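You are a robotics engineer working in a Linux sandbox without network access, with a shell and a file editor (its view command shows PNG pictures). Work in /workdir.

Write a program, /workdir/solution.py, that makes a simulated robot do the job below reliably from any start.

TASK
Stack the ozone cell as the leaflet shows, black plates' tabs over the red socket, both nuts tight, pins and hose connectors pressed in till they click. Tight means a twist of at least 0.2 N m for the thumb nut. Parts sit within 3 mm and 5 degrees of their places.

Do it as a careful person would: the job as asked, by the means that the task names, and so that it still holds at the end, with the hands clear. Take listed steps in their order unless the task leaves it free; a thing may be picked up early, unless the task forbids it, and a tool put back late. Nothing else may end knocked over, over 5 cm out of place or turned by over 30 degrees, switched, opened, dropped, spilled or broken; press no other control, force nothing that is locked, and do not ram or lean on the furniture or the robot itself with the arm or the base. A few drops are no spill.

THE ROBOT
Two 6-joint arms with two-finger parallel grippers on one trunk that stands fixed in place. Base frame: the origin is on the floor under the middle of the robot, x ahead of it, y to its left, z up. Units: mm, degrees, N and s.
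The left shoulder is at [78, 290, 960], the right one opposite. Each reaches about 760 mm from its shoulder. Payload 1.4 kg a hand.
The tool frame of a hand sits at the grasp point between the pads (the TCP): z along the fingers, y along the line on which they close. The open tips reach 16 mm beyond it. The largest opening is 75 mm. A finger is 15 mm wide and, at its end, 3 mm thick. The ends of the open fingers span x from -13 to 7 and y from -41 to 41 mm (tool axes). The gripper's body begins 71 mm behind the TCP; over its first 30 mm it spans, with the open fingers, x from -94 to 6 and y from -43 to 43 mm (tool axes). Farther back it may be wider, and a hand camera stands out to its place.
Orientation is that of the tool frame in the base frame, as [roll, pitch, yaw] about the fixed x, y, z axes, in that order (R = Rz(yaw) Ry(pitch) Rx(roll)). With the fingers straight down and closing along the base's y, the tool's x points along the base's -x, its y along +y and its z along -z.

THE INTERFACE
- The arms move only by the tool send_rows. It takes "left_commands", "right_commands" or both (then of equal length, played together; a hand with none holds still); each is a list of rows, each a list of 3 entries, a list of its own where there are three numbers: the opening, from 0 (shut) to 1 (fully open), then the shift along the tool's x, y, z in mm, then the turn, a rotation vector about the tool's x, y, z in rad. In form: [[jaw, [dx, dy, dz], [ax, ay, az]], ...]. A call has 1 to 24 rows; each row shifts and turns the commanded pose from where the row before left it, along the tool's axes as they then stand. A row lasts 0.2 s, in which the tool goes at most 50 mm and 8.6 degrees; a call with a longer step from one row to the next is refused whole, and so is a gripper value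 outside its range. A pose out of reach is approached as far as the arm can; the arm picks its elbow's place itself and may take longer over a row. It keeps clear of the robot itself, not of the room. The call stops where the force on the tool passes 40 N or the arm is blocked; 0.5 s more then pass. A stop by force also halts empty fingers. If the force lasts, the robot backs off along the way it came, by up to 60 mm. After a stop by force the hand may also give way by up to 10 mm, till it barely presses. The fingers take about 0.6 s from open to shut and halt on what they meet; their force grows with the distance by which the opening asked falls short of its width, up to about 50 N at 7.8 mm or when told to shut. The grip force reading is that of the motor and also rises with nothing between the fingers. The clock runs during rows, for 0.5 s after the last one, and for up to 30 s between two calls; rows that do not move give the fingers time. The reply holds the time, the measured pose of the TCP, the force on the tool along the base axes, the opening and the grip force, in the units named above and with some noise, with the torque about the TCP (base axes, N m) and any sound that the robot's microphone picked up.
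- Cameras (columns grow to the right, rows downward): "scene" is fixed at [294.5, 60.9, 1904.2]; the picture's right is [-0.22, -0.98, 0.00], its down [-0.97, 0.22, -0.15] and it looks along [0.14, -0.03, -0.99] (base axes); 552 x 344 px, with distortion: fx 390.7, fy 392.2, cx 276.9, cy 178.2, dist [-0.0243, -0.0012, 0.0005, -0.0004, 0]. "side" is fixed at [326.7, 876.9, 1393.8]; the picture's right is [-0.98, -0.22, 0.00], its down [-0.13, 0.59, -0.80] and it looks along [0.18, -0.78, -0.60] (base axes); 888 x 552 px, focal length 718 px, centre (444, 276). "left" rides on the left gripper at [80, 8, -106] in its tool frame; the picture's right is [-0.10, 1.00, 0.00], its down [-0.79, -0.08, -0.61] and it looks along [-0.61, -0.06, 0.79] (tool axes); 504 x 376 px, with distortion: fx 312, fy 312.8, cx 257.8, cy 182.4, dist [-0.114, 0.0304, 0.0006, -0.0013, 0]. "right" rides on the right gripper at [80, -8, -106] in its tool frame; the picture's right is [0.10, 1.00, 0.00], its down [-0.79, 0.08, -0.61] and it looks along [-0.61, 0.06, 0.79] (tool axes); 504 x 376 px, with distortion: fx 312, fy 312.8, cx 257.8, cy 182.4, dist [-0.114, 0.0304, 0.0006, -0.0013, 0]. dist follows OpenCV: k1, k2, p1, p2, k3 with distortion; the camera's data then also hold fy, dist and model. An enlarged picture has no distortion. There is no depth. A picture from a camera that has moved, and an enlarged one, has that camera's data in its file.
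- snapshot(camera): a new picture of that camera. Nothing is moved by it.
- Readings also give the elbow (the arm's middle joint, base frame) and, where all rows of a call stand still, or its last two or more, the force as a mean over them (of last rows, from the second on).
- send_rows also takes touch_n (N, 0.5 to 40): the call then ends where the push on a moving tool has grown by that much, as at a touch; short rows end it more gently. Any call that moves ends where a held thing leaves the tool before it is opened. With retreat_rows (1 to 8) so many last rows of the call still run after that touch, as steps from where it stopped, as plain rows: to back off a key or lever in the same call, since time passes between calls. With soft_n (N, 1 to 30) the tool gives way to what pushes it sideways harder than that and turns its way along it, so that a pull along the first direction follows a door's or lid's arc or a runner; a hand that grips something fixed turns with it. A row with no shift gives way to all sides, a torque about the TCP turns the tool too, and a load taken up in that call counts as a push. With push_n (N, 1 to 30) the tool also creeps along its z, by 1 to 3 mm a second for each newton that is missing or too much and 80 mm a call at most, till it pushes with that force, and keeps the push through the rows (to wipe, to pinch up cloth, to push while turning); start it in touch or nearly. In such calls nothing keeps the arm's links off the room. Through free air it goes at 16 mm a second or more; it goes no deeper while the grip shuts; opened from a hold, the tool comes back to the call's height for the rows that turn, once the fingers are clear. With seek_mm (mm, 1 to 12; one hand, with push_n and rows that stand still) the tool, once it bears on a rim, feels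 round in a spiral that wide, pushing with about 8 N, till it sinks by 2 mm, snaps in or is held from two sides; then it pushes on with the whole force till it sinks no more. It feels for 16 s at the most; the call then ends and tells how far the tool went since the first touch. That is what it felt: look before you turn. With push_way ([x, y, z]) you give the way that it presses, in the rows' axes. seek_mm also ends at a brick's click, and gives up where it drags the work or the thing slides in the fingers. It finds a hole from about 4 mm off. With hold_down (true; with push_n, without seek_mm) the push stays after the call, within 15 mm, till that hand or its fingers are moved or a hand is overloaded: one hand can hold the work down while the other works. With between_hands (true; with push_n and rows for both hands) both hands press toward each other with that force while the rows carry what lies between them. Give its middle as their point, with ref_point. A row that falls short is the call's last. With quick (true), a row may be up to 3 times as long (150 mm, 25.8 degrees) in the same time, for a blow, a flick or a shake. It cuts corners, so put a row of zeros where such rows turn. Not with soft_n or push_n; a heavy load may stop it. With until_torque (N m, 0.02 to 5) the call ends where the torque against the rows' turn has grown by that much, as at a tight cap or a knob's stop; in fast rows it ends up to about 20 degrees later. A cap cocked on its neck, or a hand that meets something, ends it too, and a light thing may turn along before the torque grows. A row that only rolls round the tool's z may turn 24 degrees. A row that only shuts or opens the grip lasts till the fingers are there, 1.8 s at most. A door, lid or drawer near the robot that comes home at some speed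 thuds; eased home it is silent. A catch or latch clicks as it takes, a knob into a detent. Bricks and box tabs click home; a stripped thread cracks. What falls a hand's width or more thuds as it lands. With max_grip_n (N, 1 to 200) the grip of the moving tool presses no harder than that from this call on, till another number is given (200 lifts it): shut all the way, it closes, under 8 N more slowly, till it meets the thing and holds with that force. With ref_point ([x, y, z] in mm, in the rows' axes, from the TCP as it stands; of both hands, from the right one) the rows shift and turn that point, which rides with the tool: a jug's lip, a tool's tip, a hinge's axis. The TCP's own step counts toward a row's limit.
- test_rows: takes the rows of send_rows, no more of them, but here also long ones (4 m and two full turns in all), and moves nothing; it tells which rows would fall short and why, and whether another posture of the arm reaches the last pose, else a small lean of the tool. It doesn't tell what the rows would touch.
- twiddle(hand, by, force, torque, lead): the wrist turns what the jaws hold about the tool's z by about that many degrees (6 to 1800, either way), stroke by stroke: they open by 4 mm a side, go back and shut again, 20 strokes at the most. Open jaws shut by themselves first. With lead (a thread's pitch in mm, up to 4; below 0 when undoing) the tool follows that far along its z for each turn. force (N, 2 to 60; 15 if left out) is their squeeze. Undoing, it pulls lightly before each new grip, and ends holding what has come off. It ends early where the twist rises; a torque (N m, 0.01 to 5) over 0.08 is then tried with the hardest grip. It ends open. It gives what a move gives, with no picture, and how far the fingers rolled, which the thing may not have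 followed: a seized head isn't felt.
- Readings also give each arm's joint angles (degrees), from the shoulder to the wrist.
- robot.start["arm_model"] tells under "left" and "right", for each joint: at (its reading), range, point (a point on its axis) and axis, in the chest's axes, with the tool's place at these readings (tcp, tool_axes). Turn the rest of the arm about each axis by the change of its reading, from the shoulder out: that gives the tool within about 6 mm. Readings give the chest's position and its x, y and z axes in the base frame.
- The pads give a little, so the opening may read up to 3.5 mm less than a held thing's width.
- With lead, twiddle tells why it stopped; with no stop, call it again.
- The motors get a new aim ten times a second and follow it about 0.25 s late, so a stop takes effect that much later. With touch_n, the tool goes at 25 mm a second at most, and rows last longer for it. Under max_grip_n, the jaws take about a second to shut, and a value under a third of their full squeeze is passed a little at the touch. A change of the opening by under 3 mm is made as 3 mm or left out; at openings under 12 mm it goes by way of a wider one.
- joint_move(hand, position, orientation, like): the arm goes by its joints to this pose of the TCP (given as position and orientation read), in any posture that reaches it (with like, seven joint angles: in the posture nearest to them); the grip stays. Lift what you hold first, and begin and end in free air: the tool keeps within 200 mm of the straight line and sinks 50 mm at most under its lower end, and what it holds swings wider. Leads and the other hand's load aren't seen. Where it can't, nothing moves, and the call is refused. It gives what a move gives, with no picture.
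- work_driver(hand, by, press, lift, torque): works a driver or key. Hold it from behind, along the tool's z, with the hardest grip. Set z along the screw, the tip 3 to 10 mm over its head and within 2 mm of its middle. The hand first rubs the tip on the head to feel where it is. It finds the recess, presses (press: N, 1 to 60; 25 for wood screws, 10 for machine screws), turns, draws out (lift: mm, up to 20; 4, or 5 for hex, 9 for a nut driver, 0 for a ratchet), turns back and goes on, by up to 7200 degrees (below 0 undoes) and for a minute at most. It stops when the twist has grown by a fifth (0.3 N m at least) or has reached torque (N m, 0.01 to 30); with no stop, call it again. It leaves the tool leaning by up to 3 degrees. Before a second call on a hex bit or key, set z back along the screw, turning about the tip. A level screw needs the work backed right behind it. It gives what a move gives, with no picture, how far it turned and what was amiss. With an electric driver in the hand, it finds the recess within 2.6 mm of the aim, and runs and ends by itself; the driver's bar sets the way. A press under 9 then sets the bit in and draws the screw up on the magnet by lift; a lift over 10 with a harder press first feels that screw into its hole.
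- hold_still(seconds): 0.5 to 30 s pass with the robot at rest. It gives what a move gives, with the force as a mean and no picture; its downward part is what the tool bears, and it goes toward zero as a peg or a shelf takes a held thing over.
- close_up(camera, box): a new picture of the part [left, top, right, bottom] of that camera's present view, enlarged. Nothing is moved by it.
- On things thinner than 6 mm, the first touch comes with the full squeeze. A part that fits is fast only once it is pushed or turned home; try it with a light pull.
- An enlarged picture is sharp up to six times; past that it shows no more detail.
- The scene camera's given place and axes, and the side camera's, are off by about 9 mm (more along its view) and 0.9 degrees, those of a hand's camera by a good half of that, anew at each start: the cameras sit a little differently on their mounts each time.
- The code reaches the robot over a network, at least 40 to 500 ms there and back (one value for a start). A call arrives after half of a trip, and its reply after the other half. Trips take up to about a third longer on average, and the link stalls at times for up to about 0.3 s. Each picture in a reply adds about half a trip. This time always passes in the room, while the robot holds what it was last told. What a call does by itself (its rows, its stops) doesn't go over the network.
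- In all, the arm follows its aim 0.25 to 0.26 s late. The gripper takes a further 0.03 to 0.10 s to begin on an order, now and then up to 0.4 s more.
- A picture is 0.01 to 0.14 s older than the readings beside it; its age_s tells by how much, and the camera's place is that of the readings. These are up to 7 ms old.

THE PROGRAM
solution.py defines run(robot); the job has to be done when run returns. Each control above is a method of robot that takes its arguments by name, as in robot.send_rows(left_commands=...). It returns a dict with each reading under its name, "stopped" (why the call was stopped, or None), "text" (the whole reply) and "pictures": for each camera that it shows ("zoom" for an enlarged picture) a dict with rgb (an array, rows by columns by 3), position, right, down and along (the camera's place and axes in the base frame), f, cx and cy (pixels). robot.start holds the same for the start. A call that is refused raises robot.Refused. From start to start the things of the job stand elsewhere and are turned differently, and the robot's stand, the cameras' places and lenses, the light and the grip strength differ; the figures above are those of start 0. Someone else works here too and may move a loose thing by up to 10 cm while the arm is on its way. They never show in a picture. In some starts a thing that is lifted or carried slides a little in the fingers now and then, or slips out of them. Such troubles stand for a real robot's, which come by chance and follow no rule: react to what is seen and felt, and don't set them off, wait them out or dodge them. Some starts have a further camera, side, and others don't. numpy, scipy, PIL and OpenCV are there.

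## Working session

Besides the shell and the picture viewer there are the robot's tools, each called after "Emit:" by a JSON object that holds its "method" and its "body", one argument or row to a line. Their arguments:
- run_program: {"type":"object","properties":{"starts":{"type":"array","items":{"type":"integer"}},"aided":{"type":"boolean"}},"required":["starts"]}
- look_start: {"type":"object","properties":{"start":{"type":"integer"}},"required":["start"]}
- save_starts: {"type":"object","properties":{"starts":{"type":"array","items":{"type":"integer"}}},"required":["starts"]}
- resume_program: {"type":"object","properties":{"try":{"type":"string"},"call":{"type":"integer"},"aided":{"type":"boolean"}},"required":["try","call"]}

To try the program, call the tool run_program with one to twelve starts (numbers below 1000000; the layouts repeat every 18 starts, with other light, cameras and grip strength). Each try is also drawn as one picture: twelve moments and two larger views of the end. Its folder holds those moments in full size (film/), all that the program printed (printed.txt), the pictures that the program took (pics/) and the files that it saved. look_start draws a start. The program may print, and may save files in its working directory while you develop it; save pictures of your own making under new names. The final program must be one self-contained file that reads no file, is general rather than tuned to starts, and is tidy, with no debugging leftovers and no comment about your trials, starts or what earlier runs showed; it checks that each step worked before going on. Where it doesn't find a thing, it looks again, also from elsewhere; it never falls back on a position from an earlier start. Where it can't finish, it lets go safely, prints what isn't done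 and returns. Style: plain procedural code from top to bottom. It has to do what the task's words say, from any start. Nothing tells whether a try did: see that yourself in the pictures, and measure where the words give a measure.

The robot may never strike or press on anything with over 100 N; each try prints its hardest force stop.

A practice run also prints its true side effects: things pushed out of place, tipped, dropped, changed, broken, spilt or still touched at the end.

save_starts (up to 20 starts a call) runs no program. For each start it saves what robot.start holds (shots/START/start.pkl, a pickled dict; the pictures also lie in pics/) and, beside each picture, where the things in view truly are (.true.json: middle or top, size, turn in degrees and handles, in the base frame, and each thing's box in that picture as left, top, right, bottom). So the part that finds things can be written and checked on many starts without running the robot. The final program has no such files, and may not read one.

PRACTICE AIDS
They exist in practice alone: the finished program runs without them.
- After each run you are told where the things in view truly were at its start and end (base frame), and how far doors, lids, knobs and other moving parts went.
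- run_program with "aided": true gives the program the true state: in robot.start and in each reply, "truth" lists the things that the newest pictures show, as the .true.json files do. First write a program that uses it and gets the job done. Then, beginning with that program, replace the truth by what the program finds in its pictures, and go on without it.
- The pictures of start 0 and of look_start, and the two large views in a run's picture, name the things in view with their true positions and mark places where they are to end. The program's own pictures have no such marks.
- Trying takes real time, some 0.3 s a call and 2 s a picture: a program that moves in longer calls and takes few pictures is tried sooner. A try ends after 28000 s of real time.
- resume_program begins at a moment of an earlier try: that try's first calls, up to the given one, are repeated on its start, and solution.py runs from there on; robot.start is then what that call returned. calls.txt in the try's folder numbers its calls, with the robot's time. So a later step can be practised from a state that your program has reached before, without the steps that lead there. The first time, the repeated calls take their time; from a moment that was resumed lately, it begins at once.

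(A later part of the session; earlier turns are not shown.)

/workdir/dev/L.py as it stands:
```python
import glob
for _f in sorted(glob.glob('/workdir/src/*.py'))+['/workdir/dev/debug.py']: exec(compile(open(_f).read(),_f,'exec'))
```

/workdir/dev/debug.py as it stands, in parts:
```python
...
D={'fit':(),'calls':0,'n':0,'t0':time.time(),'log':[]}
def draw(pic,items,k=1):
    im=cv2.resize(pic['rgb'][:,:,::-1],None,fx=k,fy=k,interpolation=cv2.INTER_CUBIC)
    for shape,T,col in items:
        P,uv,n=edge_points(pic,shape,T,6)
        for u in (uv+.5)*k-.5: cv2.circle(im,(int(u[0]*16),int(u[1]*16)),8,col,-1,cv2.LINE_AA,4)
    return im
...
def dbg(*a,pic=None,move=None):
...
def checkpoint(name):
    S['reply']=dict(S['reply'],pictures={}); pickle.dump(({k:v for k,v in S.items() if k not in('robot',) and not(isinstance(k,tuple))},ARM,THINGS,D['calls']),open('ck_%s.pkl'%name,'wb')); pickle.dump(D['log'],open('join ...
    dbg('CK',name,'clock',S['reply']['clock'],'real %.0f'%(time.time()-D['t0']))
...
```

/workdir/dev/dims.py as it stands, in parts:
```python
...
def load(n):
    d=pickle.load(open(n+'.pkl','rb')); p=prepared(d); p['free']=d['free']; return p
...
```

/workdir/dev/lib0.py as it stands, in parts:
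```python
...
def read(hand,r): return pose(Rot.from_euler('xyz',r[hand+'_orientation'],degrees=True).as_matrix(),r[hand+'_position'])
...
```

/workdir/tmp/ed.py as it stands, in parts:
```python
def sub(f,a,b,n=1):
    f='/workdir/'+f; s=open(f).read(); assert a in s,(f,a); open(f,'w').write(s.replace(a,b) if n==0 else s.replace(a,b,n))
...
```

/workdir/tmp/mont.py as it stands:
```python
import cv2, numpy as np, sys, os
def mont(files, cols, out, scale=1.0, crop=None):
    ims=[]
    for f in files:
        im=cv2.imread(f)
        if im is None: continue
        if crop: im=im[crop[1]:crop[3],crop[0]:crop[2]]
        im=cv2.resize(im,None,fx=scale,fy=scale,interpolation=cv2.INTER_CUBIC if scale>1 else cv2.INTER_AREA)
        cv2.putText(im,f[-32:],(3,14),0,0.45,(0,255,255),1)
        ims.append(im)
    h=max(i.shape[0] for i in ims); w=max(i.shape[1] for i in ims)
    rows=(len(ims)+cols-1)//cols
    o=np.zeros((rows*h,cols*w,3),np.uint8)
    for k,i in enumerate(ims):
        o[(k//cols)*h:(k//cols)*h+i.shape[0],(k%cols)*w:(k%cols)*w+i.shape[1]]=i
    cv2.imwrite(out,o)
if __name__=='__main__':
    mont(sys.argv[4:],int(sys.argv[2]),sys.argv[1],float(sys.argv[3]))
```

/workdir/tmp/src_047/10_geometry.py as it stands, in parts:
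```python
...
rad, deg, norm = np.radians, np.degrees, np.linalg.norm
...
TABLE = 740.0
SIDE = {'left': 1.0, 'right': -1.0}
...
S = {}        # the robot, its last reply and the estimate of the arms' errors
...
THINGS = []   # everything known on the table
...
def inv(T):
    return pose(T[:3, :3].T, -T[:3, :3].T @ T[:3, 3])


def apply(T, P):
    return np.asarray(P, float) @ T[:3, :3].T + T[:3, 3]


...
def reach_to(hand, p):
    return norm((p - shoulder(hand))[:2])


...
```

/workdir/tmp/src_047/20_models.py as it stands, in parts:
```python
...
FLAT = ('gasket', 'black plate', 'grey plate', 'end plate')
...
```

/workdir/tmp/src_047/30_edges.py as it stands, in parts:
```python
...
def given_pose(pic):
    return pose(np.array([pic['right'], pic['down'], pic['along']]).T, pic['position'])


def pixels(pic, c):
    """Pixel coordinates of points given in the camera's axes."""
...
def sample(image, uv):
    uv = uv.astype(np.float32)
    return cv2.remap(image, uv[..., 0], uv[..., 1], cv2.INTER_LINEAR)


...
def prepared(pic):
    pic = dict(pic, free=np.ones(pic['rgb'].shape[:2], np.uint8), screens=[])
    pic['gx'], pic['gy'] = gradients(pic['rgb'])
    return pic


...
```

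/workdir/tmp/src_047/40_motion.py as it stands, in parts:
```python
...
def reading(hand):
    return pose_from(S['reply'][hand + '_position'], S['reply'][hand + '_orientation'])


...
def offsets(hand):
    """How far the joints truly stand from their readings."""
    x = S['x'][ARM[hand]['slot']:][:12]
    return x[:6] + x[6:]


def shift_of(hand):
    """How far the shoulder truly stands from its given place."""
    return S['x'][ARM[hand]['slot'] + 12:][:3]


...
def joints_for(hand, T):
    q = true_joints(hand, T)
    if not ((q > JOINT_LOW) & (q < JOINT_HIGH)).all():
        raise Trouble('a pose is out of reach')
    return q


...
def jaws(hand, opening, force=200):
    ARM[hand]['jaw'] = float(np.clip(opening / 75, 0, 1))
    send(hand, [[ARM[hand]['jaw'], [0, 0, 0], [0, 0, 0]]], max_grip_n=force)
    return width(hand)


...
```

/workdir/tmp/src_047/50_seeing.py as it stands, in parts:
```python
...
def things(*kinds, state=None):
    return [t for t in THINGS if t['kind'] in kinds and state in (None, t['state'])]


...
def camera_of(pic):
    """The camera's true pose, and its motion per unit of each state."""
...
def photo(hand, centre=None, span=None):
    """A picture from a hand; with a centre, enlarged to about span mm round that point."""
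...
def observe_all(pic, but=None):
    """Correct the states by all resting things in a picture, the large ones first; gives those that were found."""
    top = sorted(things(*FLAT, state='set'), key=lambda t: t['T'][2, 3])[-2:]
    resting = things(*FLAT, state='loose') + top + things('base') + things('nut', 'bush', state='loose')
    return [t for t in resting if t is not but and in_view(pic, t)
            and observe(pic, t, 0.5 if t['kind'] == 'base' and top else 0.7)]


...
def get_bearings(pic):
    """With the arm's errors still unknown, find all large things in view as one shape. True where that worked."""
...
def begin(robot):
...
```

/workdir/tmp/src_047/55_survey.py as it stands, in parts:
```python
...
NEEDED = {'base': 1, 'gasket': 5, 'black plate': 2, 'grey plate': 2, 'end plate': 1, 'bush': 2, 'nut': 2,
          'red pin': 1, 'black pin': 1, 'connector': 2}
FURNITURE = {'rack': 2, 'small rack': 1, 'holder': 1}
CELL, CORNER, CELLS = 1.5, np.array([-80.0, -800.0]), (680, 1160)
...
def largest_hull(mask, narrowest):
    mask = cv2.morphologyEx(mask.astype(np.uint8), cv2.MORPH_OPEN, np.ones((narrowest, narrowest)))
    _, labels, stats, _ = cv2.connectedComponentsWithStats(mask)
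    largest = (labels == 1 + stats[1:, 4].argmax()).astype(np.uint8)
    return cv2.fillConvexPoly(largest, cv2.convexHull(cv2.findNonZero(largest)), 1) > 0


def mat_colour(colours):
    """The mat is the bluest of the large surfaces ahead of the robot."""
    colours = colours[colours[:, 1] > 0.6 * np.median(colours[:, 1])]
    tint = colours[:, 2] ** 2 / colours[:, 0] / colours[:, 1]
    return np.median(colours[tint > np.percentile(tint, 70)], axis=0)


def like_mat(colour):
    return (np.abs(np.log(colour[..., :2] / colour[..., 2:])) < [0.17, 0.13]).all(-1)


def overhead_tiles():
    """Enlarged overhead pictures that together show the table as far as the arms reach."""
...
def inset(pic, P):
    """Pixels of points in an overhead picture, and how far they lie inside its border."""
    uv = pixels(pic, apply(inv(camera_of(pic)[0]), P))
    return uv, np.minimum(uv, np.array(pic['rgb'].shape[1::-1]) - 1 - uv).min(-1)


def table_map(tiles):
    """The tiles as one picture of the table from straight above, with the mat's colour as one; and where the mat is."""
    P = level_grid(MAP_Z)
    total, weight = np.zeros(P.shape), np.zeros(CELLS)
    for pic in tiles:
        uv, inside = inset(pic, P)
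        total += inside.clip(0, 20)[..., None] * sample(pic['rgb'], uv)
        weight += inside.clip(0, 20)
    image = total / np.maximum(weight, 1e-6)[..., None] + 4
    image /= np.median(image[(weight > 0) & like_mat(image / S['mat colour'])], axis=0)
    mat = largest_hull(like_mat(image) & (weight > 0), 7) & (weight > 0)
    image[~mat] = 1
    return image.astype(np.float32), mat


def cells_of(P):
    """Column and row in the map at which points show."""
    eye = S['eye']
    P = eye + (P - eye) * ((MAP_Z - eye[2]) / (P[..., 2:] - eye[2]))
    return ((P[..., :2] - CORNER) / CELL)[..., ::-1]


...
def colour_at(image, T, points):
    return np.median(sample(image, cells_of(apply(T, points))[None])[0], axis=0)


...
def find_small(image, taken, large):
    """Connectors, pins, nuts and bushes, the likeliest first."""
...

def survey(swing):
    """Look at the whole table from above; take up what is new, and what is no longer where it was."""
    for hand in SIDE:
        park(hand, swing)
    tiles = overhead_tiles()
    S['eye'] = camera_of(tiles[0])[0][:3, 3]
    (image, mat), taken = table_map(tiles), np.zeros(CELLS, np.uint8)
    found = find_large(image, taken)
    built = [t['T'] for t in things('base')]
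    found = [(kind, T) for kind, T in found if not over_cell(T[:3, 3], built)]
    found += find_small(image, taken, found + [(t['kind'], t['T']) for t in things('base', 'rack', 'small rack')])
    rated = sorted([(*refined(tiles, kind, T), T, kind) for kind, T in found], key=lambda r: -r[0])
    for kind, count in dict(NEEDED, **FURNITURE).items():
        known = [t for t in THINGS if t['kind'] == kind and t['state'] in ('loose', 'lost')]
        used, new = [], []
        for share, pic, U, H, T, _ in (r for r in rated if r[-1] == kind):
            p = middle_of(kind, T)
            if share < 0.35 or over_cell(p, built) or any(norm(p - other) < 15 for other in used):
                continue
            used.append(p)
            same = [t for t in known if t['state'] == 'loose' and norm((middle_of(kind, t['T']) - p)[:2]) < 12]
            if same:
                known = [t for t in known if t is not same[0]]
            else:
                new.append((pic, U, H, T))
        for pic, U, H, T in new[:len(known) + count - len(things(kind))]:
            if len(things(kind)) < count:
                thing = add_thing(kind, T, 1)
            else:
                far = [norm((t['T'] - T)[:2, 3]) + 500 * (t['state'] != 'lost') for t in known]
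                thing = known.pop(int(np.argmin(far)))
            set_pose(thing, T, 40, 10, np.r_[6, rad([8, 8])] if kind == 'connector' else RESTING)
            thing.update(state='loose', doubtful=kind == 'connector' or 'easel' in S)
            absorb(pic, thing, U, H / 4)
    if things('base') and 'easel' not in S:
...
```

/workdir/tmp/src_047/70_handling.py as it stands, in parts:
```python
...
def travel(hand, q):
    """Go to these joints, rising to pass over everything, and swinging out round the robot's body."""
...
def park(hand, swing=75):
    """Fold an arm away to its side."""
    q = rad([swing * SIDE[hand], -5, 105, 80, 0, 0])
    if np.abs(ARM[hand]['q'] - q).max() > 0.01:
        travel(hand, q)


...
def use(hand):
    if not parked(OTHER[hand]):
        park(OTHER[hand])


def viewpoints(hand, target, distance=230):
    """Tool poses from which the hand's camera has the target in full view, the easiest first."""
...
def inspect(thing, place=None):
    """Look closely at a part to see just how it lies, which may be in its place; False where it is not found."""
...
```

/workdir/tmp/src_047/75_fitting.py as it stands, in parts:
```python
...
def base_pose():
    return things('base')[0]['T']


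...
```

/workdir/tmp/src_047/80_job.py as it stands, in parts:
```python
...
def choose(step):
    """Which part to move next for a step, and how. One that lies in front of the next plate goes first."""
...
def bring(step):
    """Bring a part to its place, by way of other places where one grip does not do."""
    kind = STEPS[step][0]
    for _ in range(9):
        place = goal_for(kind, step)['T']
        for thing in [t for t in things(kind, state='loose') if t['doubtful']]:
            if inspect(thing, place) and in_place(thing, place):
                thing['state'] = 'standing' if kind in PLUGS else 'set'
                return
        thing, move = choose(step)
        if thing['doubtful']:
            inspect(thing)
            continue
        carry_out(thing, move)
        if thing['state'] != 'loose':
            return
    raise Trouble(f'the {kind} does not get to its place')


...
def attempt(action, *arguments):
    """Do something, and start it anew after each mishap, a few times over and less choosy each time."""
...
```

View /workdir/tmp/a.png

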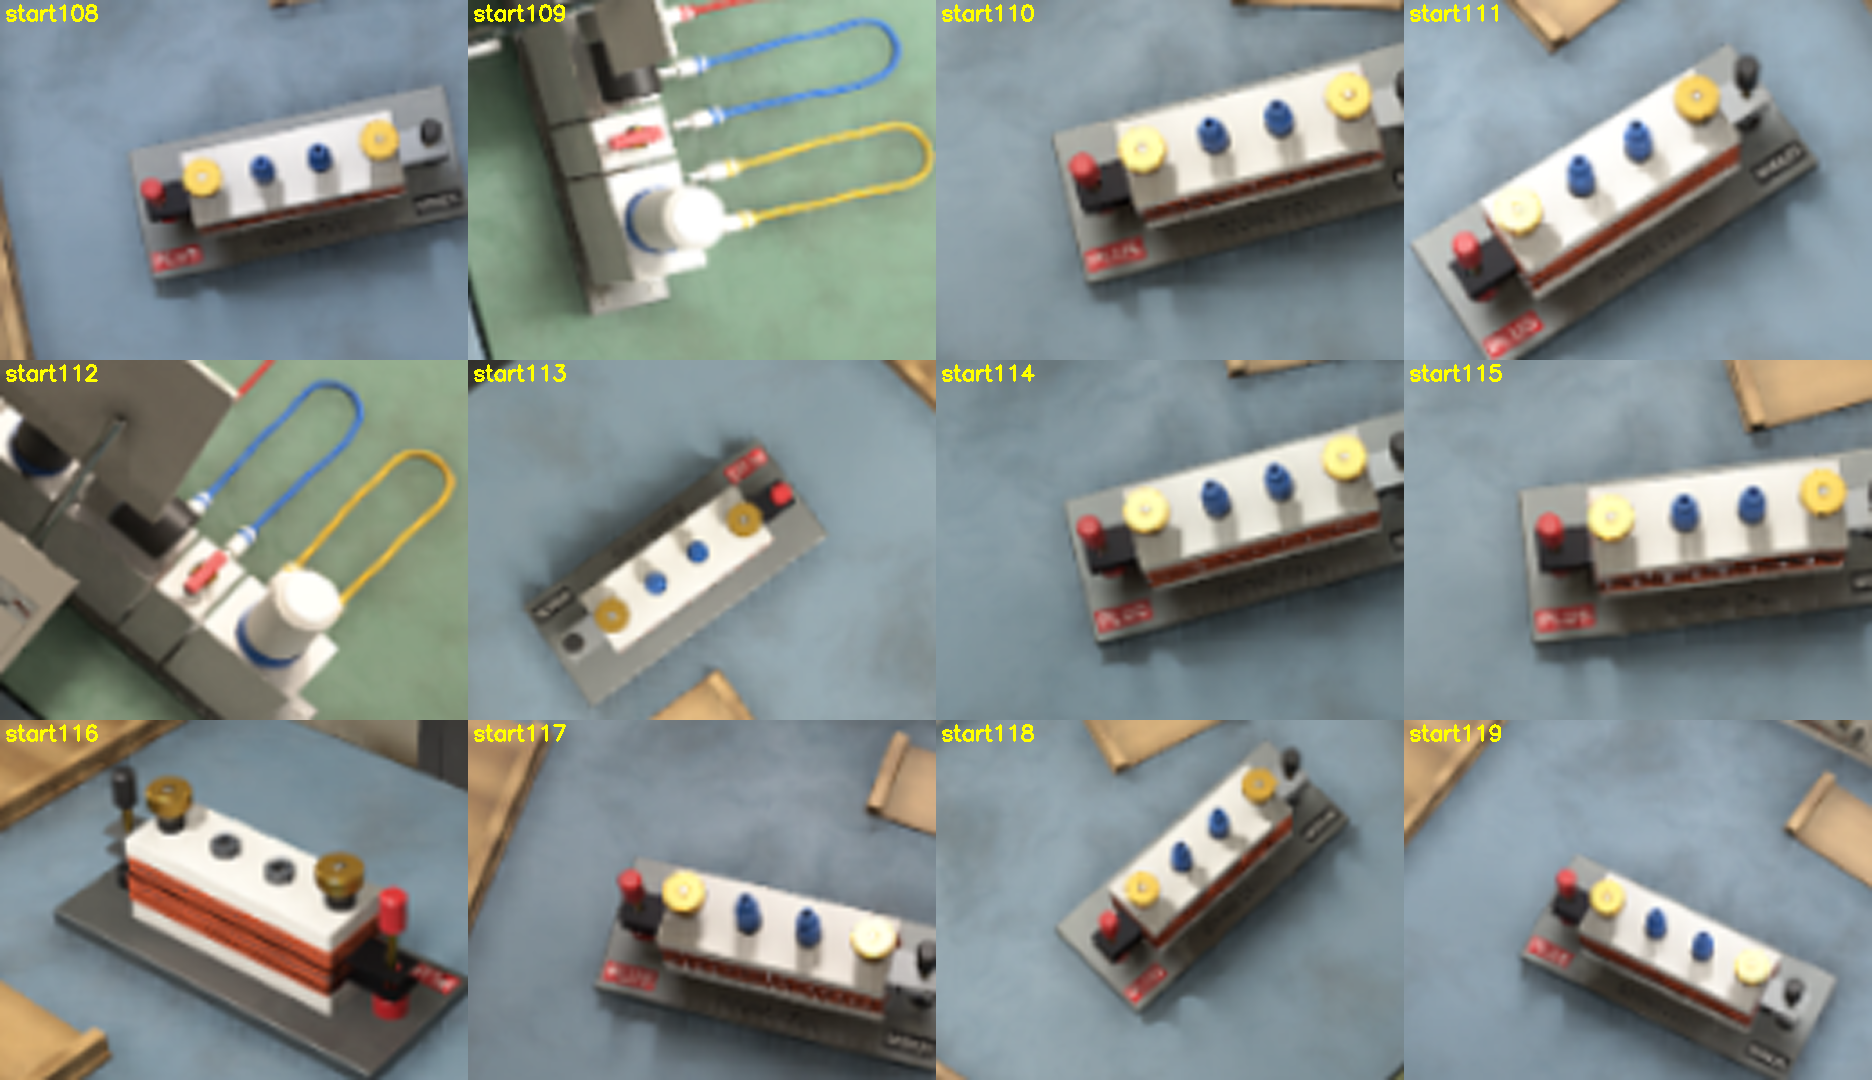

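```bash
cd /workdir && cat > tmp/ends.py <<'EOF'
# film's last view round the cell, for each try of a batch; the cell's place by layout
import glob,sys,cv2,json,re,numpy as np
B={0:(550,90),1:(361,417),2:(500,40),3:(500,40),4:(450,140),5:(550,-10),6:(500,40),7:(500,40),8:(450,90),9:(500,40),10:(500,140),11:(450,140)}
tiles=[]
for run in sorted(glob.glob(f'runs/{sys.argv[1]}_start*')):
    s=int(run.split('start')[1])
    if len(sys.argv)>2 and str(s) not in sys.argv[2:]: continue
    im=cv2.imread(sorted(glob.glob(run+'/film/*.png'))[-1]); j=json.load(open(run+'/pics/000_scene.json'))
    d=np.r_[B.get(s%18,(500,60)),790]-np.array(j['position']); k=640/552
    x,y=[int(k*(j['f']*(d@j[a])/(d@j['along'])+j[c])) for a,c in (('right','cx'),('down','cy'))]
    x=min(max(x-78,0),640-156); y=min(max(y-60,0),400-120)
    t=cv2.resize(im[y:y+120,x:x+156],None,fx=3,fy=3,interpolation=cv2.INTER_CUBIC); cv2.putText(t,run[9:],(5,20),0,.7,(0,255,255),2); tiles.append(t)
n=min(4,len(tiles))
while len(tiles)%n: tiles.append(tiles[0]*0)
cv2.imwrite('tmp/a.png',np.vstack([np.hstack(tiles[i:i+n]) for i in range(0,len(tiles),n)]))
EOF
python3 tmp/ends.py 047 109 112; cat dev/debug.py | sed -n '/^def checkpoint/,$p' | cut -c1-220; cat dev/m2.py | cut -c1-200
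```

```text
def checkpoint(name):
    S['reply']=dict(S['reply'],pictures={}); pickle.dump(({k:v for k,v in S.items() if k not in('robot',) and not(isinstance(k,tuple))},ARM,THINGS,D['calls']),open('ck_%s.pkl'%name,'wb')); pickle.dump(D['log'],open('join
    dbg('CK',name,'clock',S['reply']['clock'],'real %.0f'%(time.time()-D['t0']))
def restore(robot,path):
    s,a,t,D['calls']=pickle.load(open('/workdir/runs/'+path+'.pkl','rb')); S.clear(); S.update(s,robot=robot); S.setdefault('snapped',False); S.setdefault('ease',0); ARM.clear(); ARM.update(a); THINGS[:]=t
    for x in THINGS: x['shape']=SHAPE[x['kind']]; x.setdefault('failed',[])
def side(name,P,half=60,cam='side'):
    sd=S['views'][cam]; u,v=pixels(sd,apply(inv(given_pose(sd)),np.array(P,float)))
    p=call_camera('close_up',camera=cam,box=[int(u-half*1.6),int(v-half),int(u+half*1.6),int(v+half)]); cv2.imwrite(name+'.jpg',p['rgb'][:,:,::-1])
def opening_moves(robot):
    begin(robot); S['views']={k:{a:b for a,b in v.items() if a!='rgb'} for k,v in robot.start['pictures'].items()}
    survey(110); dbg('survey',[t['kind'] for t in THINGS].__len__())
    for h in SIDE: learn_arm(h)
    checkpoint('start')
def guarded(f):
    def run(robot):
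        try: f(robot)
        except Exception: dbg('EXC',traceback.format_exc()[-700:]); checkpoint('exc'); print('EXC')
    return run
NAMES={'red pin':'red terminal pin','black pin':'black terminal pin','connector':'hose connector','nut':'thumb nut'}
def where(hand):
    B=base_pose(); T=inv(B)@tool(hand)@ARM[hand]['held']['grip']
    return '%s tilt%s F%s'%(T[:3,3],deg(T[:2,2]),np.array(S['reply'][hand+'_force'])@B[:3,:3])
def true_of(hand,thing=None):
    if not D.get('aided'): return ''
    thing=thing or ARM[hand]['held']; motion_of(thing); p=middle_of(thing['kind'],thing['T'])
    r=S['robot'].snapshot(camera=hand); D['calls']+=1
    c=[(norm(t['centre']-p),np.array(t['centre']),t['tilt']) for t in r.get('truth',[]) if t['name']==NAMES[thing['kind']]]
    if not c: return 'TRUE ?'
    d,c,tilt=min(c,key=lambda c:c[0]); return 'TRUE %s tilt %d err %s'%(c,tilt,p-c)
_passable=passable
def passable(hand,path):
    D['calls']+=1; ok=_passable(hand,path)
    if not ok: dbg('BODY',hand,deg(path[0]),deg(path[-1]))
    return ok
def inspect(hand,name,P,span,dist=170,n=3):
    use(hand); jaws(hand,75)
    vs=viewpoints(hand,P,dist)[:14]; got=[]
    for k in range(n):
        if not vs: break
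        T=vs[0] if not got else max(vs,key=lambda T:min(norm(apply(T,ARM[hand]['mount'][:3,3])-g) for g in got))
        got.append(apply(T,ARM[hand]['mount'][:3,3]))
        travel(hand,joints_for(hand,T)); pic=photo(hand); observe_all(pic)
        dbg(name,pic=photo(hand,P,span))
@guarded
def run(robot):
    restore(robot,'020_start9/ck_start')
    B=things('base')[0]['T']
    for t in things('connector'):
        dbg(t['T'][:3,3],t['T'][:3,2]); inspect('right','connector',middle_of('connector',t['T']),70,n=2)
    for t in things('red pin','black pin'): inspect('right',t['kind'],apply(t['T'],[0,0,55]),80,n=2)
    inspect('left','stud',apply(B,[62,0,80]),50,150,3)
    inspect('left','socket',apply(B,[98.5,0,20]),50,170,2)
    inspect('left','port',apply(things('end plate')[0]['T'],[20,0,15]),50,150,2)
    inspect('left','nut',apply(things('nut')[0]['T'],[0,0,8]),50,150,2)
    inspect('left','bush',apply(min(things('bush'),key=lambda t:-t['T'][1,3])['T'],[0,0,5]),50,150,2)
```

View /workdir/tmp/a.png

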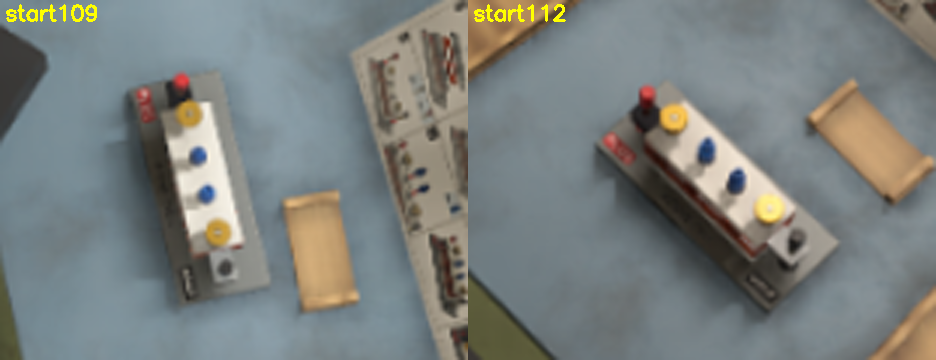

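```bash
cd /workdir
grep -c "left the tool" runs/04[2-6]_start*/log.txt | grep -v ":0"; grep -B3 -A1 "TEXT.*left the tool" runs/04[56]_start*/log.txt | cut -c6-170 | head -50; for s in 108 111 117 118; do echo $s $(grep -c joint_move runs/047_start$s/calls.txt) $(ls runs/047_start$s/pics | grep scene.png | sort -n | tr '\n' ' '); done
```

```text
runs/042_start68/log.txt:4
runs/045_start76/log.txt:2
045_start76/log.txt-274 move grey plate [578.6 437.2 757.2] l[w52 -20/0>-20/0 d6]
045_start76/log.txt-278 look grey plate (0.78 315 1.48) [578.6 437.2 757.2] <p278>
045_start76/log.txt-282 down -2.64 [-2.3 0.5 -2.6] (-2.90 -1.20 -0.60)
045_start76/log.txt:285 TEXT stopped in row 5 (left hand): the held thing left the tool; the commanded pose is now the measured one
045_start76/log.txt-285 TROUBLE the left arm was stopped: stopped in row 5 (left hand): the held thing left the tool; the commanded pose is now the measured one
108 21 000_scene.png 010_scene.png 044_scene.png 080_scene.png 490_scene.png 558_scene.png 1186_scene.png 1323_scene.png 1351_scene.png
111 8 000_scene.png 010_scene.png 453_scene.png
117 10 000_scene.png 010_scene.png 313_scene.png 592_scene.png
118 14 000_scene.png 009_scene.png 481_scene.png 1006_scene.png 1111_scene.png
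```

```bash
cd /workdir && python3 - <<'EOF'
import glob,subprocess
fs=[]
for s,n in ((108,558),(108,1351),(111,453),(117,313),(117,592),(118,481)):
    P=sorted((int(f.split('/')[-1].split('_')[0]),f) for f in glob.glob(f'runs/047_start{s}/pics/*.png'))
    b=[f for k,f in P if k<n][-2:]; a=[f for k,f in P if k>n and ('left' in f or 'right' in f)][:1]
    print(s,n,[f.split('/')[-1] for f in b+a]); fs+=b[-1:]+a
subprocess.run(['python3','tmp/mont.py','tmp/a.png','4','0.9']+fs)
EOF
```

```text
108 558 ['540_left.png', '550_left.png', '567_left.png']
108 1351 ['1331_right.png', '1332_zoom.png', '1362_left.png']
111 453 ['422_right.png', '430_left.png', '462_left.png']
117 313 ['275_right.png', '293_right.png', '322_right.png']
117 592 ['574_left.png', '575_zoom.png', '601_left.png']
118 481 ['450_left.png', '461_left.png', '492_left.png']
```

View /workdir/tmp/a.png

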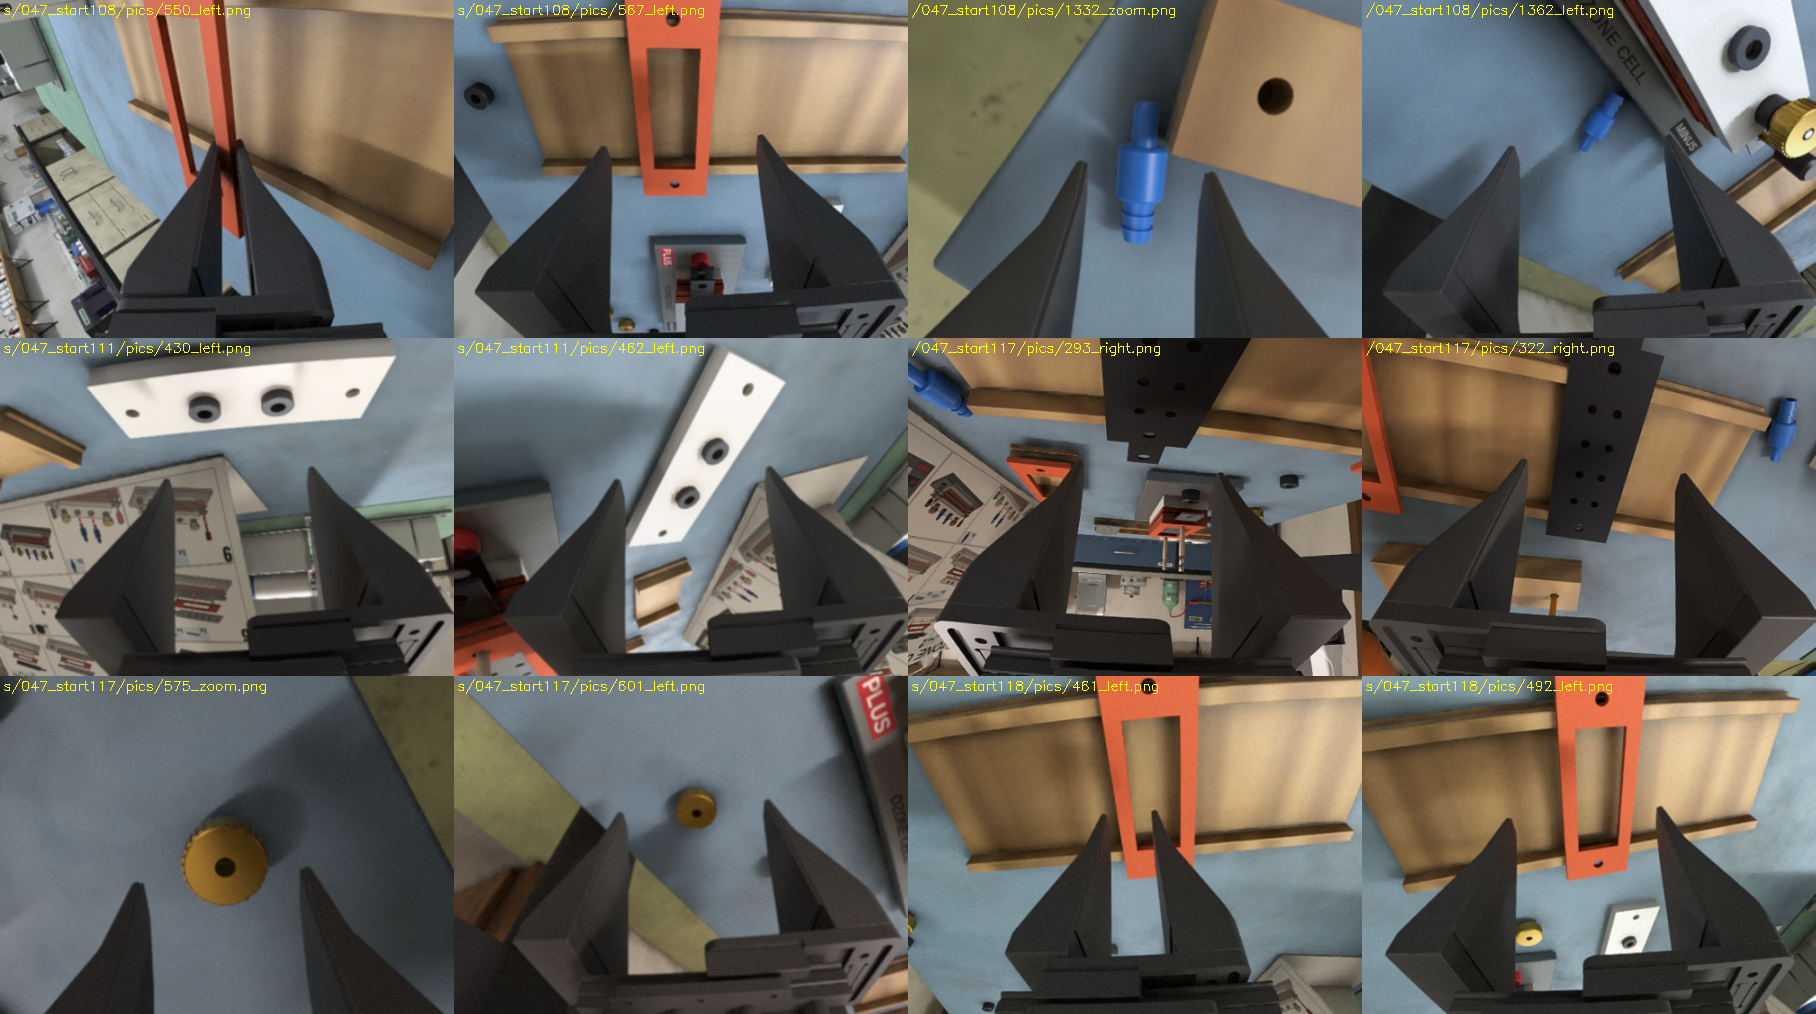

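Emit:
{"method": "save_starts", "body": {
  "starts": [1000,1001,1002,1003,1004,1005,1006,1007,1008,1009,1010,1011,1012,1013,1014,1015,1016,1017,1034,1052]
}}

```text
shots/1000: start.pkl, pics/000_scene.true.json, pics/000_right.true.json, pics/000_left.true.json, pics/000_side.true.json
shots/1001: start.pkl, pics/000_scene.true.json, pics/000_right.true.json, pics/000_left.true.json, pics/000_side.true.json
shots/1002: start.pkl, pics/000_scene.true.json, pics/000_right.true.json, pics/000_left.true.json, pics/000_side.true.json
shots/1003: start.pkl, pics/000_scene.true.json, pics/000_right.true.json, pics/000_left.true.json, pics/000_side.true.json
shots/1004: start.pkl, pics/000_scene.true.json, pics/000_right.true.json, pics/000_left.true.json, pics/000_side.true.json
shots/1005: start.pkl, pics/000_scene.true.json, pics/000_right.true.json, pics/000_left.true.json, pics/000_side.true.json
shots/1006: start.pkl, pics/000_scene.true.json, pics/000_right.true.json, pics/000_left.true.json, pics/000_side.true.json
shots/1007: start.pkl, pics/000_scene.true.json, pics/000_right.true.json, pics/000_left.true.json, pics/000_side.true.json
shots/1008: start.pkl, pics/000_scene.true.json, pics/000_right.true.json, pics/000_left.true.json, pics/000_side.true.json
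shots/1009: start.pkl, pics/000_scene.true.json, pics/000_right.true.json, pics/000_left.true.json, pics/000_side.true.json
shots/1010: start.pkl, pics/000_scene.true.json, pics/000_right.true.json, pics/000_left.true.json, pics/000_side.true.json
shots/1011: start.pkl, pics/000_scene.true.json, pics/000_right.true.json, pics/000_left.true.json, pics/000_side.true.json
shots/1012: start.pkl, pics/000_scene.true.json, pics/000_right.true.json, pics/000_left.true.json, pics/000_side.true.json
shots/1013: start.pkl, pics/000_scene.true.json, pics/000_right.true.json, pics/000_left.true.json, pics/000_side.true.json
shots/1014: start.pkl, pics/000_scene.true.json, pics/000_right.true.json, pics/000_left.true.json, pics/000_side.true.json
shots/1015: start.pkl, pics/000_scene.true.json, pics/000_right.true.json, pics/000_left.true.json, pics/000_side.true.json
shots/1016: start.pkl, pics/000_scene.true.json, pics/000_right.true.json, pics/000_left.true.json, pics/000_side.true.json
shots/1017: start.pkl, pics/000_scene.true.json, pics/000_right.true.json, pics/000_left.true.json, pics/000_side.true.json
shots/1034: start.pkl, pics/000_scene.true.json, pics/000_right.true.json, pics/000_left.true.json, pics/000_side.true.json
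shots/1052: start.pkl, pics/000_scene.true.json, pics/000_right.true.json, pics/000_left.true.json, pics/000_side.true.json
```

```bash
cd /workdir; python3 - <<'EOF'
import glob,json,re
for f in sorted(glob.glob('shots/1???/pics/000_scene.json')):
    j=json.load(open(f)); print(f[6:10],j['position'],j['along'][2],end=' | ')
EOF
```

```text
1000 [115.8, 77.8, 1914.3] -0.9466 | 1001 [567.7, 76.1, 2260.8] -0.9881 | 1002 [66.0, 11.6, 2199.5] -0.9613 | 1003 [128.7, -46.8, 2238.9] -0.9784 | 1004 [12.5, -27.1, 1824.8] -0.9238 | 1005 [52.3, 186.7, 1868.4] -0.9173 | 1006 [428.2, 193.4, 1928.8] -0.9981 | 1007 [252.0, -67.5, 1902.9] -0.988 | 1008 [127.7, -109.2, 2219.8] -0.9558 | 1009 [166.5, -5.0, 2235.9] -0.9652 | 1010 [132.5, 111.5, 1881.4] -0.9371 | 1011 [199.1, 246.5, 1884.2] -0.9341 | 1012 [54.6, 31.9, 2198.9] -0.9738 | 1013 [280.5, 235.0, 1844.0] -0.9731 | 1014 [529.4, 28.3, 1917.8] -0.9958 | 1015 [-94.4, 36.3, 2145.5] -0.9277 | 1016 [209.2, 3.7, 1880.4] -0.9882 | 1017 [264.1, -281.4, 1844.4] -0.9604 | 1034 [633.9, 305.5, 1798.9] -0.9412 | 1052 [226.7, 77.9, 1864.7] -0.9926 | 
```

```bash
cd /workdir && sed -n '/^def pixels/,/^def /p;/^def sample/,/^def /p;/^def reach_to/,/^def /p' src/10_geometry.py src/30_edges.py | grep -v "^$" ; cat > tmp/e.py <<'EOF'
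import sys; sys.path.insert(0,'tmp')
from ed import *
f='src/55_survey.py'
sub(f,'''    """Pixels of points in an overhead picture, and how far they lie inside its border."""
    uv = pixels(pic, apply(inv(camera_of(pic)[0]), P))
    return uv, np.minimum(uv, np.array(pic['rgb'].shape[1::-1]) - 1 - uv).min(-1)
''','''    """Pixels of points in a picture, and how far they lie inside its border."""
    c = apply(inv(camera_of(pic)[0]), P)
    c[..., 2] = np.maximum(c[..., 2], 50)
    uv = pixels(pic, c).clip(-3000, 3000)
    return uv, np.minimum(uv, np.array(pic['rgb'].shape[1::-1]) - 1 - uv).min(-1)


def known_mat():
    corners = cells_of(apply(base_pose(), np.pad(S['mat'], ((0, 0), (0, 1)))))
    return cv2.fillConvexPoly(np.zeros(CELLS, np.uint8), corners.round().astype(np.int32), 1) > 0
''')
sub(f,'''        total += inside.clip(0, 20)[..., None] * sample(pic['rgb'], uv)
        weight += inside.clip(0, 20)
''','''        part = inside.clip(0, 20) * sample(pic['free'], uv)
        total += part[..., None] * sample(pic['rgb'], uv)
        weight += part
''')
sub(f,'''    mat = largest_hull(like_mat(image) & (weight > 0), 7) & (weight > 0)
''','''    mat = (known_mat() if 'hand' in tiles[0] else largest_hull(like_mat(image) & (weight > 0), 7)) & (weight > 0)
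''')
sub(f,'''cells_of(apply(T, points))[None])[0], axis=0)''','''cells_of(apply(T, points))[None])[0], axis=0).clip(1e-3)''')
sub(f,'''def survey(swing):
    """Look at the whole table from above; take up what is new, and what is no longer where it was."""
    for hand in SIDE:
        park(hand, swing)
    tiles = overhead_tiles()
''','''def take_up(tiles, wanted):
    """Of the wanted kinds, take up what is new in these tiles, and what is no longer where it was."""
''')
sub(f,'''    found += find_small(image, taken, found + [(t['kind'], t['T']) for t in things('base', 'rack', 'small rack')])
''','''    furniture = things('base', 'rack', 'small rack') + things('holder') * ('hand' in tiles[0])
    found += find_small(image, taken, found + [(t['kind'], t['T']) for t in furniture])
''')
sub(f,"    for kind, count in dict(NEEDED, **FURNITURE).items():\n        known","    for kind, count in wanted.items():\n        known")
open('/workdir/'+f,'a').write('''

def survey(swing):
    """Look at the whole table with the overhead camera."""
    for hand in SIDE:
        park(hand, swing)
    take_up(overhead_tiles(), dict(NEEDED, **FURNITURE))


def search_mat(kind):
    """Go over the mat with the hand cameras till a loose part of this kind is found."""
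    back = inv(base_pose())
    grid = [np.array([x, y, TABLE]) for y in range(800, -801, -160) for x in range(-40, 761, 160)]
    for target in (p for p in grid if cv2.pointPolygonTest(S['mat'], tuple(apply(back, p)[:2]), True) > -30):
        hand = min(SIDE, key=lambda h: reach_to(h, target))
        for view in viewpoints(hand, target, 300)[:1]:
            use(hand)
            jaws(hand, 75)
            travel(hand, joints_for(hand, view))
            pic = photo(hand)
            observe_all(pic)
            S['mat colour'] = mat_colour(pic['rgb'][pic['free'] > 0] + 4.0)
            take_up([dict(pic, screens=[])], {kind: NEEDED[kind]})
            dbg('sweep', kind, hand, target, [t['T'][:3, 3] for t in things(kind, state='loose')], pic=pic)
            if any(inspect(thing) for thing in things(kind, state='loose')):
                return
''')
f='src/80_job.py'
sub(f,'''        thing, move = choose(step)
''','''        if S['ease'] and not things(kind, state='loose'):
            search_mat(kind)
        thing, move = choose(step)
''')
EOF
python3 tmp/e.py; cat > dev/m3.py <<'EOF'
D["limit"]=900; D["real"]=1000
@guarded
def run(robot):
    begin(robot); attempt(look_round); checkpoint('start')
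    dbg({k:len(things(k))-n for k,n in dict(NEEDED,**FURNITURE).items() if len(things(k))!=n})
    for kind in (['connector','nut','black pin'] if len(things('connector'))<2 else ['bush','red pin','end plate','grey plate']):
        was=[t['T'][:3,3] for t in things(kind)]
        for t in things(kind): t['state']='lost'
        search_mat(kind)
        dbg('RESULT',kind,was,[t['T'][:3,3] for t in things(kind,state='loose')],'real %.0f'%(time.time()-D['t0']))
EOF
./build.sh dev/m3.py; ls tmp/w*.pkl | head -3
```

```text
def reach_to(hand, p):
    return norm((p - shoulder(hand))[:2])
def forward(hand, q):
def pixels(pic, c):
    """Pixel coordinates of points given in the camera's axes."""
    x = c[..., :2] / np.maximum(c[..., 2:], 1e-3)
    if 'dist' in pic:
        k1, k2, p1, p2, k3 = pic['dist']
        a, b = np.clip(x[..., 0], -3, 3), np.clip(x[..., 1], -3, 3)
        r2 = a * a + b * b
        g = 1 + np.minimum(r2, 2) * (k1 + np.minimum(r2, 2) * (k2 + np.minimum(r2, 2) * k3))
        x = np.stack([a * g + 2 * p1 * a * b + p2 * (r2 + 2 * a * a),
                      b * g + p1 * (r2 + 2 * b * b) + 2 * p2 * a * b], -1)
    return x * [pic['f'], pic.get('fy', pic['f'])] + [pic['cx'] - 0.5, pic['cy'] - 0.5]
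def sample(image, uv):
def sample(image, uv):
    uv = uv.astype(np.float32)
    return cv2.remap(image, uv[..., 0], uv[..., 1], cv2.INTER_LINEAR)
def gradients(rgb, blur=0.8):
tmp/w0.pkl
tmp/w1.pkl
tmp/w10.pkl
```

```bash
cd /workdir && cat > tmp/e.py <<'EOF'
import sys; sys.path.insert(0,'tmp')
from ed import *
sub('src/55_survey.py','''    c = apply(inv(camera_of(pic)[0]), P)
    c[..., 2] = np.maximum(c[..., 2], 50)
    uv = pixels(pic, c).clip(-3000, 3000)
''','''    uv = pixels(pic, apply(inv(camera_of(pic)[0]), P))
''')
EOF
python3 tmp/e.py; ls runs/047_start108/pics | grep png | sort -n | head -36 | tr '\n' ' '; python3 tmp/mont.py tmp/a.png 4 0.85 $(ls runs/047_start108/pics/*_left.png | awk -F/ '{split($NF,a,"_"); if (a[1]+0>0 && a[1]+0<110) print}' | head -12); grep -c "does not find the parts" runs/04[2-7]_start*/printed.txt | grep -v ":0"
```

```text
000_left.png 000_right.png 000_scene.png 000_side.png 010_scene.png 011_zoom.png 012_zoom.png 013_zoom.png 014_zoom.png 021_left.png 026_left.png 031_left.png 036_left.png 044_scene.png 045_zoom.png 046_zoom.png 047_zoom.png 048_zoom.png 055_left.png 060_left.png 065_left.png 070_left.png 080_scene.png 081_zoom.png 082_zoom.png 083_zoom.png 084_zoom.png 093_left.png 098_left.png 102_left.png 107_left.png 117_right.png 122_right.png 125_right.png 130_right.png 138_left.png runs/047_start108/printed.txt:2
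```

View /workdir/tmp/a.png

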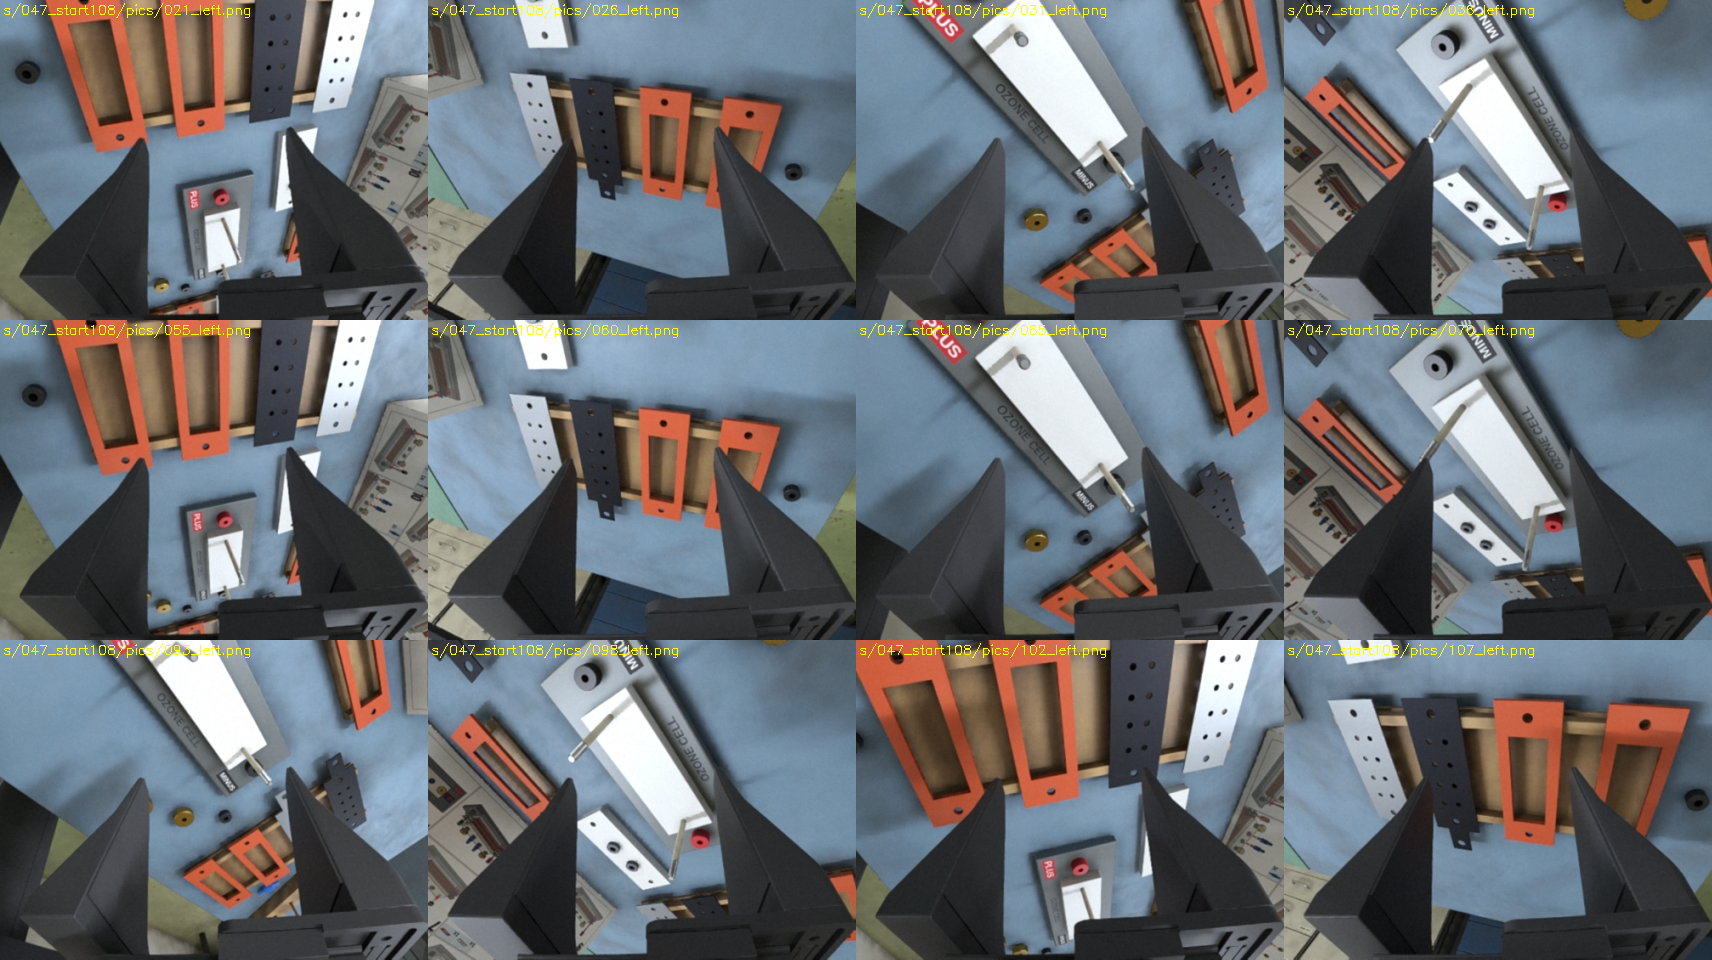

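Emit:
{"method": "save_starts", "body": {
  "starts": [108]
}}

```text
shots/108: start.pkl, pics/000_scene.true.json, pics/000_right.true.json, pics/000_left.true.json, pics/000_side.true.json
```

```bash
cd /workdir && cat > dev/l1.py <<'EOF'
exec(open('/workdir/dev/L.py').read())
import json,types
RUN='/workdir/runs/047_start108/pics/'
def load(n):
    f=glob.glob(RUN+'%03d_*.json'%n)[0]
    return prepared(dict({k:np.array(v) if isinstance(v,list) else v for k,v in json.load(open(f)).items()},rgb=np.ascontiguousarray(cv2.imread(f[:-5]+'.png')[:,:,::-1])))
def dbg(*a,**k): pass
st=pickle.load(open('/workdir/shots/108/start.pkl','rb')); begin(types.SimpleNamespace(start=st))
given=inv(reading('left'))@given_pose(st['pictures']['left'])
take_up([load(n) for n in (11,12,13,14)],dict(NEEDED,**FURNITURE))
print([(t['kind'],t['T'][:3,3].round()) for t in THINGS if t['kind'] in FLAT+('base',)])
tiles=[]; found=[]
for n in (21,26,31,36):
    p=load(n); T=given_pose(p)@inv(given); reading=lambda h:T; call_camera=lambda *a,**k:p
    pic=photo('left'); ok=bool(found) or get_bearings(pic); f1=D.get('fit')
    new=[t['kind'] for t in observe_all(pic)] if ok else []; found+=new
    print(n,ok,f1,new,deg(offsets('left')).round(1),shift_of('left').round(1))
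    pic['screens']=[]; back=inv(camera_of(pic)[0]); tiles.append(draw(pic,[(t['shape'],back@t['T'],(0,255,0)) for t in things('base',*FLAT)],0.9))
cv2.imwrite('tmp/a.png',np.hstack(tiles))
EOF
python3 dev/l1.py
```

```text
Traceback (most recent call last):
  File "/workdir/dev/l1.py", line 10, in <module>
    take_up([load(n) for n in (11,12,13,14)],dict(NEEDED,**FURNITURE))
    ~~~~~~~^^^^^^^^^^^^^^^^^^^^^^^^^^^^^^^^^^^^^^^^^^^^^^^^^^^^^^^^^^^
  File "/workdir/src/55_survey.py", line 337, in take_up
    (image, mat), taken = table_map(tiles), np.zeros(CELLS, np.uint8)
                          ~~~~~~~~~^^^^^^^
  File "/workdir/src/55_survey.py", line 76, in table_map
    image /= np.median(image[(weight > 0) & like_mat(image / S['mat colour'])], axis=0)
                                                             ~^^^^^^^^^^^^^^
KeyError: 'mat colour'
```

```bash
cd /workdir && sed -i "s/^take_up(\[load(n) for n in (11,12,13,14)\]/Q=[load(n) for n in (10,11,12,13,14)]; call_camera=lambda *a,**k:Q.pop(0)\ntake_up(overhead_tiles()/" dev/l1.py && python3 dev/l1.py
```

```text
[('base', array([525.,  47., 744.])), ('gasket', array([ 378., -218.,  757.])), ('gasket', array([ 459., -218.,  757.])), ('gasket', array([422., 322., 757.])), ('gasket', array([688., -21., 757.])), ('gasket', array([503., 322., 757.])), ('black plate', array([ 622., -218.,  757.])), ('black plate', array([583., 320., 757.])), ('grey plate', array([ 541., -219.,  757.])), ('grey plate', array([663., 320., 757.])), ('end plate', array([638., 146., 740.]))]
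21 False (0.5745614035087719, 228, np.float64(6.452002465475565)) [] [0. 0. 0. 0. 0. 0.] [0. 0. 0.]
26 True (0.7546296296296297, 216, np.float64(22.53078835792653)) ['gasket'] [-0.4 -0.3 -0.3 -0.1  4.  -3.4] [-12.8   0.5   4.7]
31 True (0.1590909090909091, 44, np.float64(0.06125953920474685)) ['gasket'] [-0.3 -1.  -0.3 -0.5  2.7 -3. ] [-15.4  -0.4  -0.6]
36 True (0.14130434782608695, 92, np.float64(7.052374820185835)) ['gasket', 'nut'] [-0.2  0.8 -0.8 -2.8  1.4 -2.1] [-23.9 -10.7  -2.3]
```

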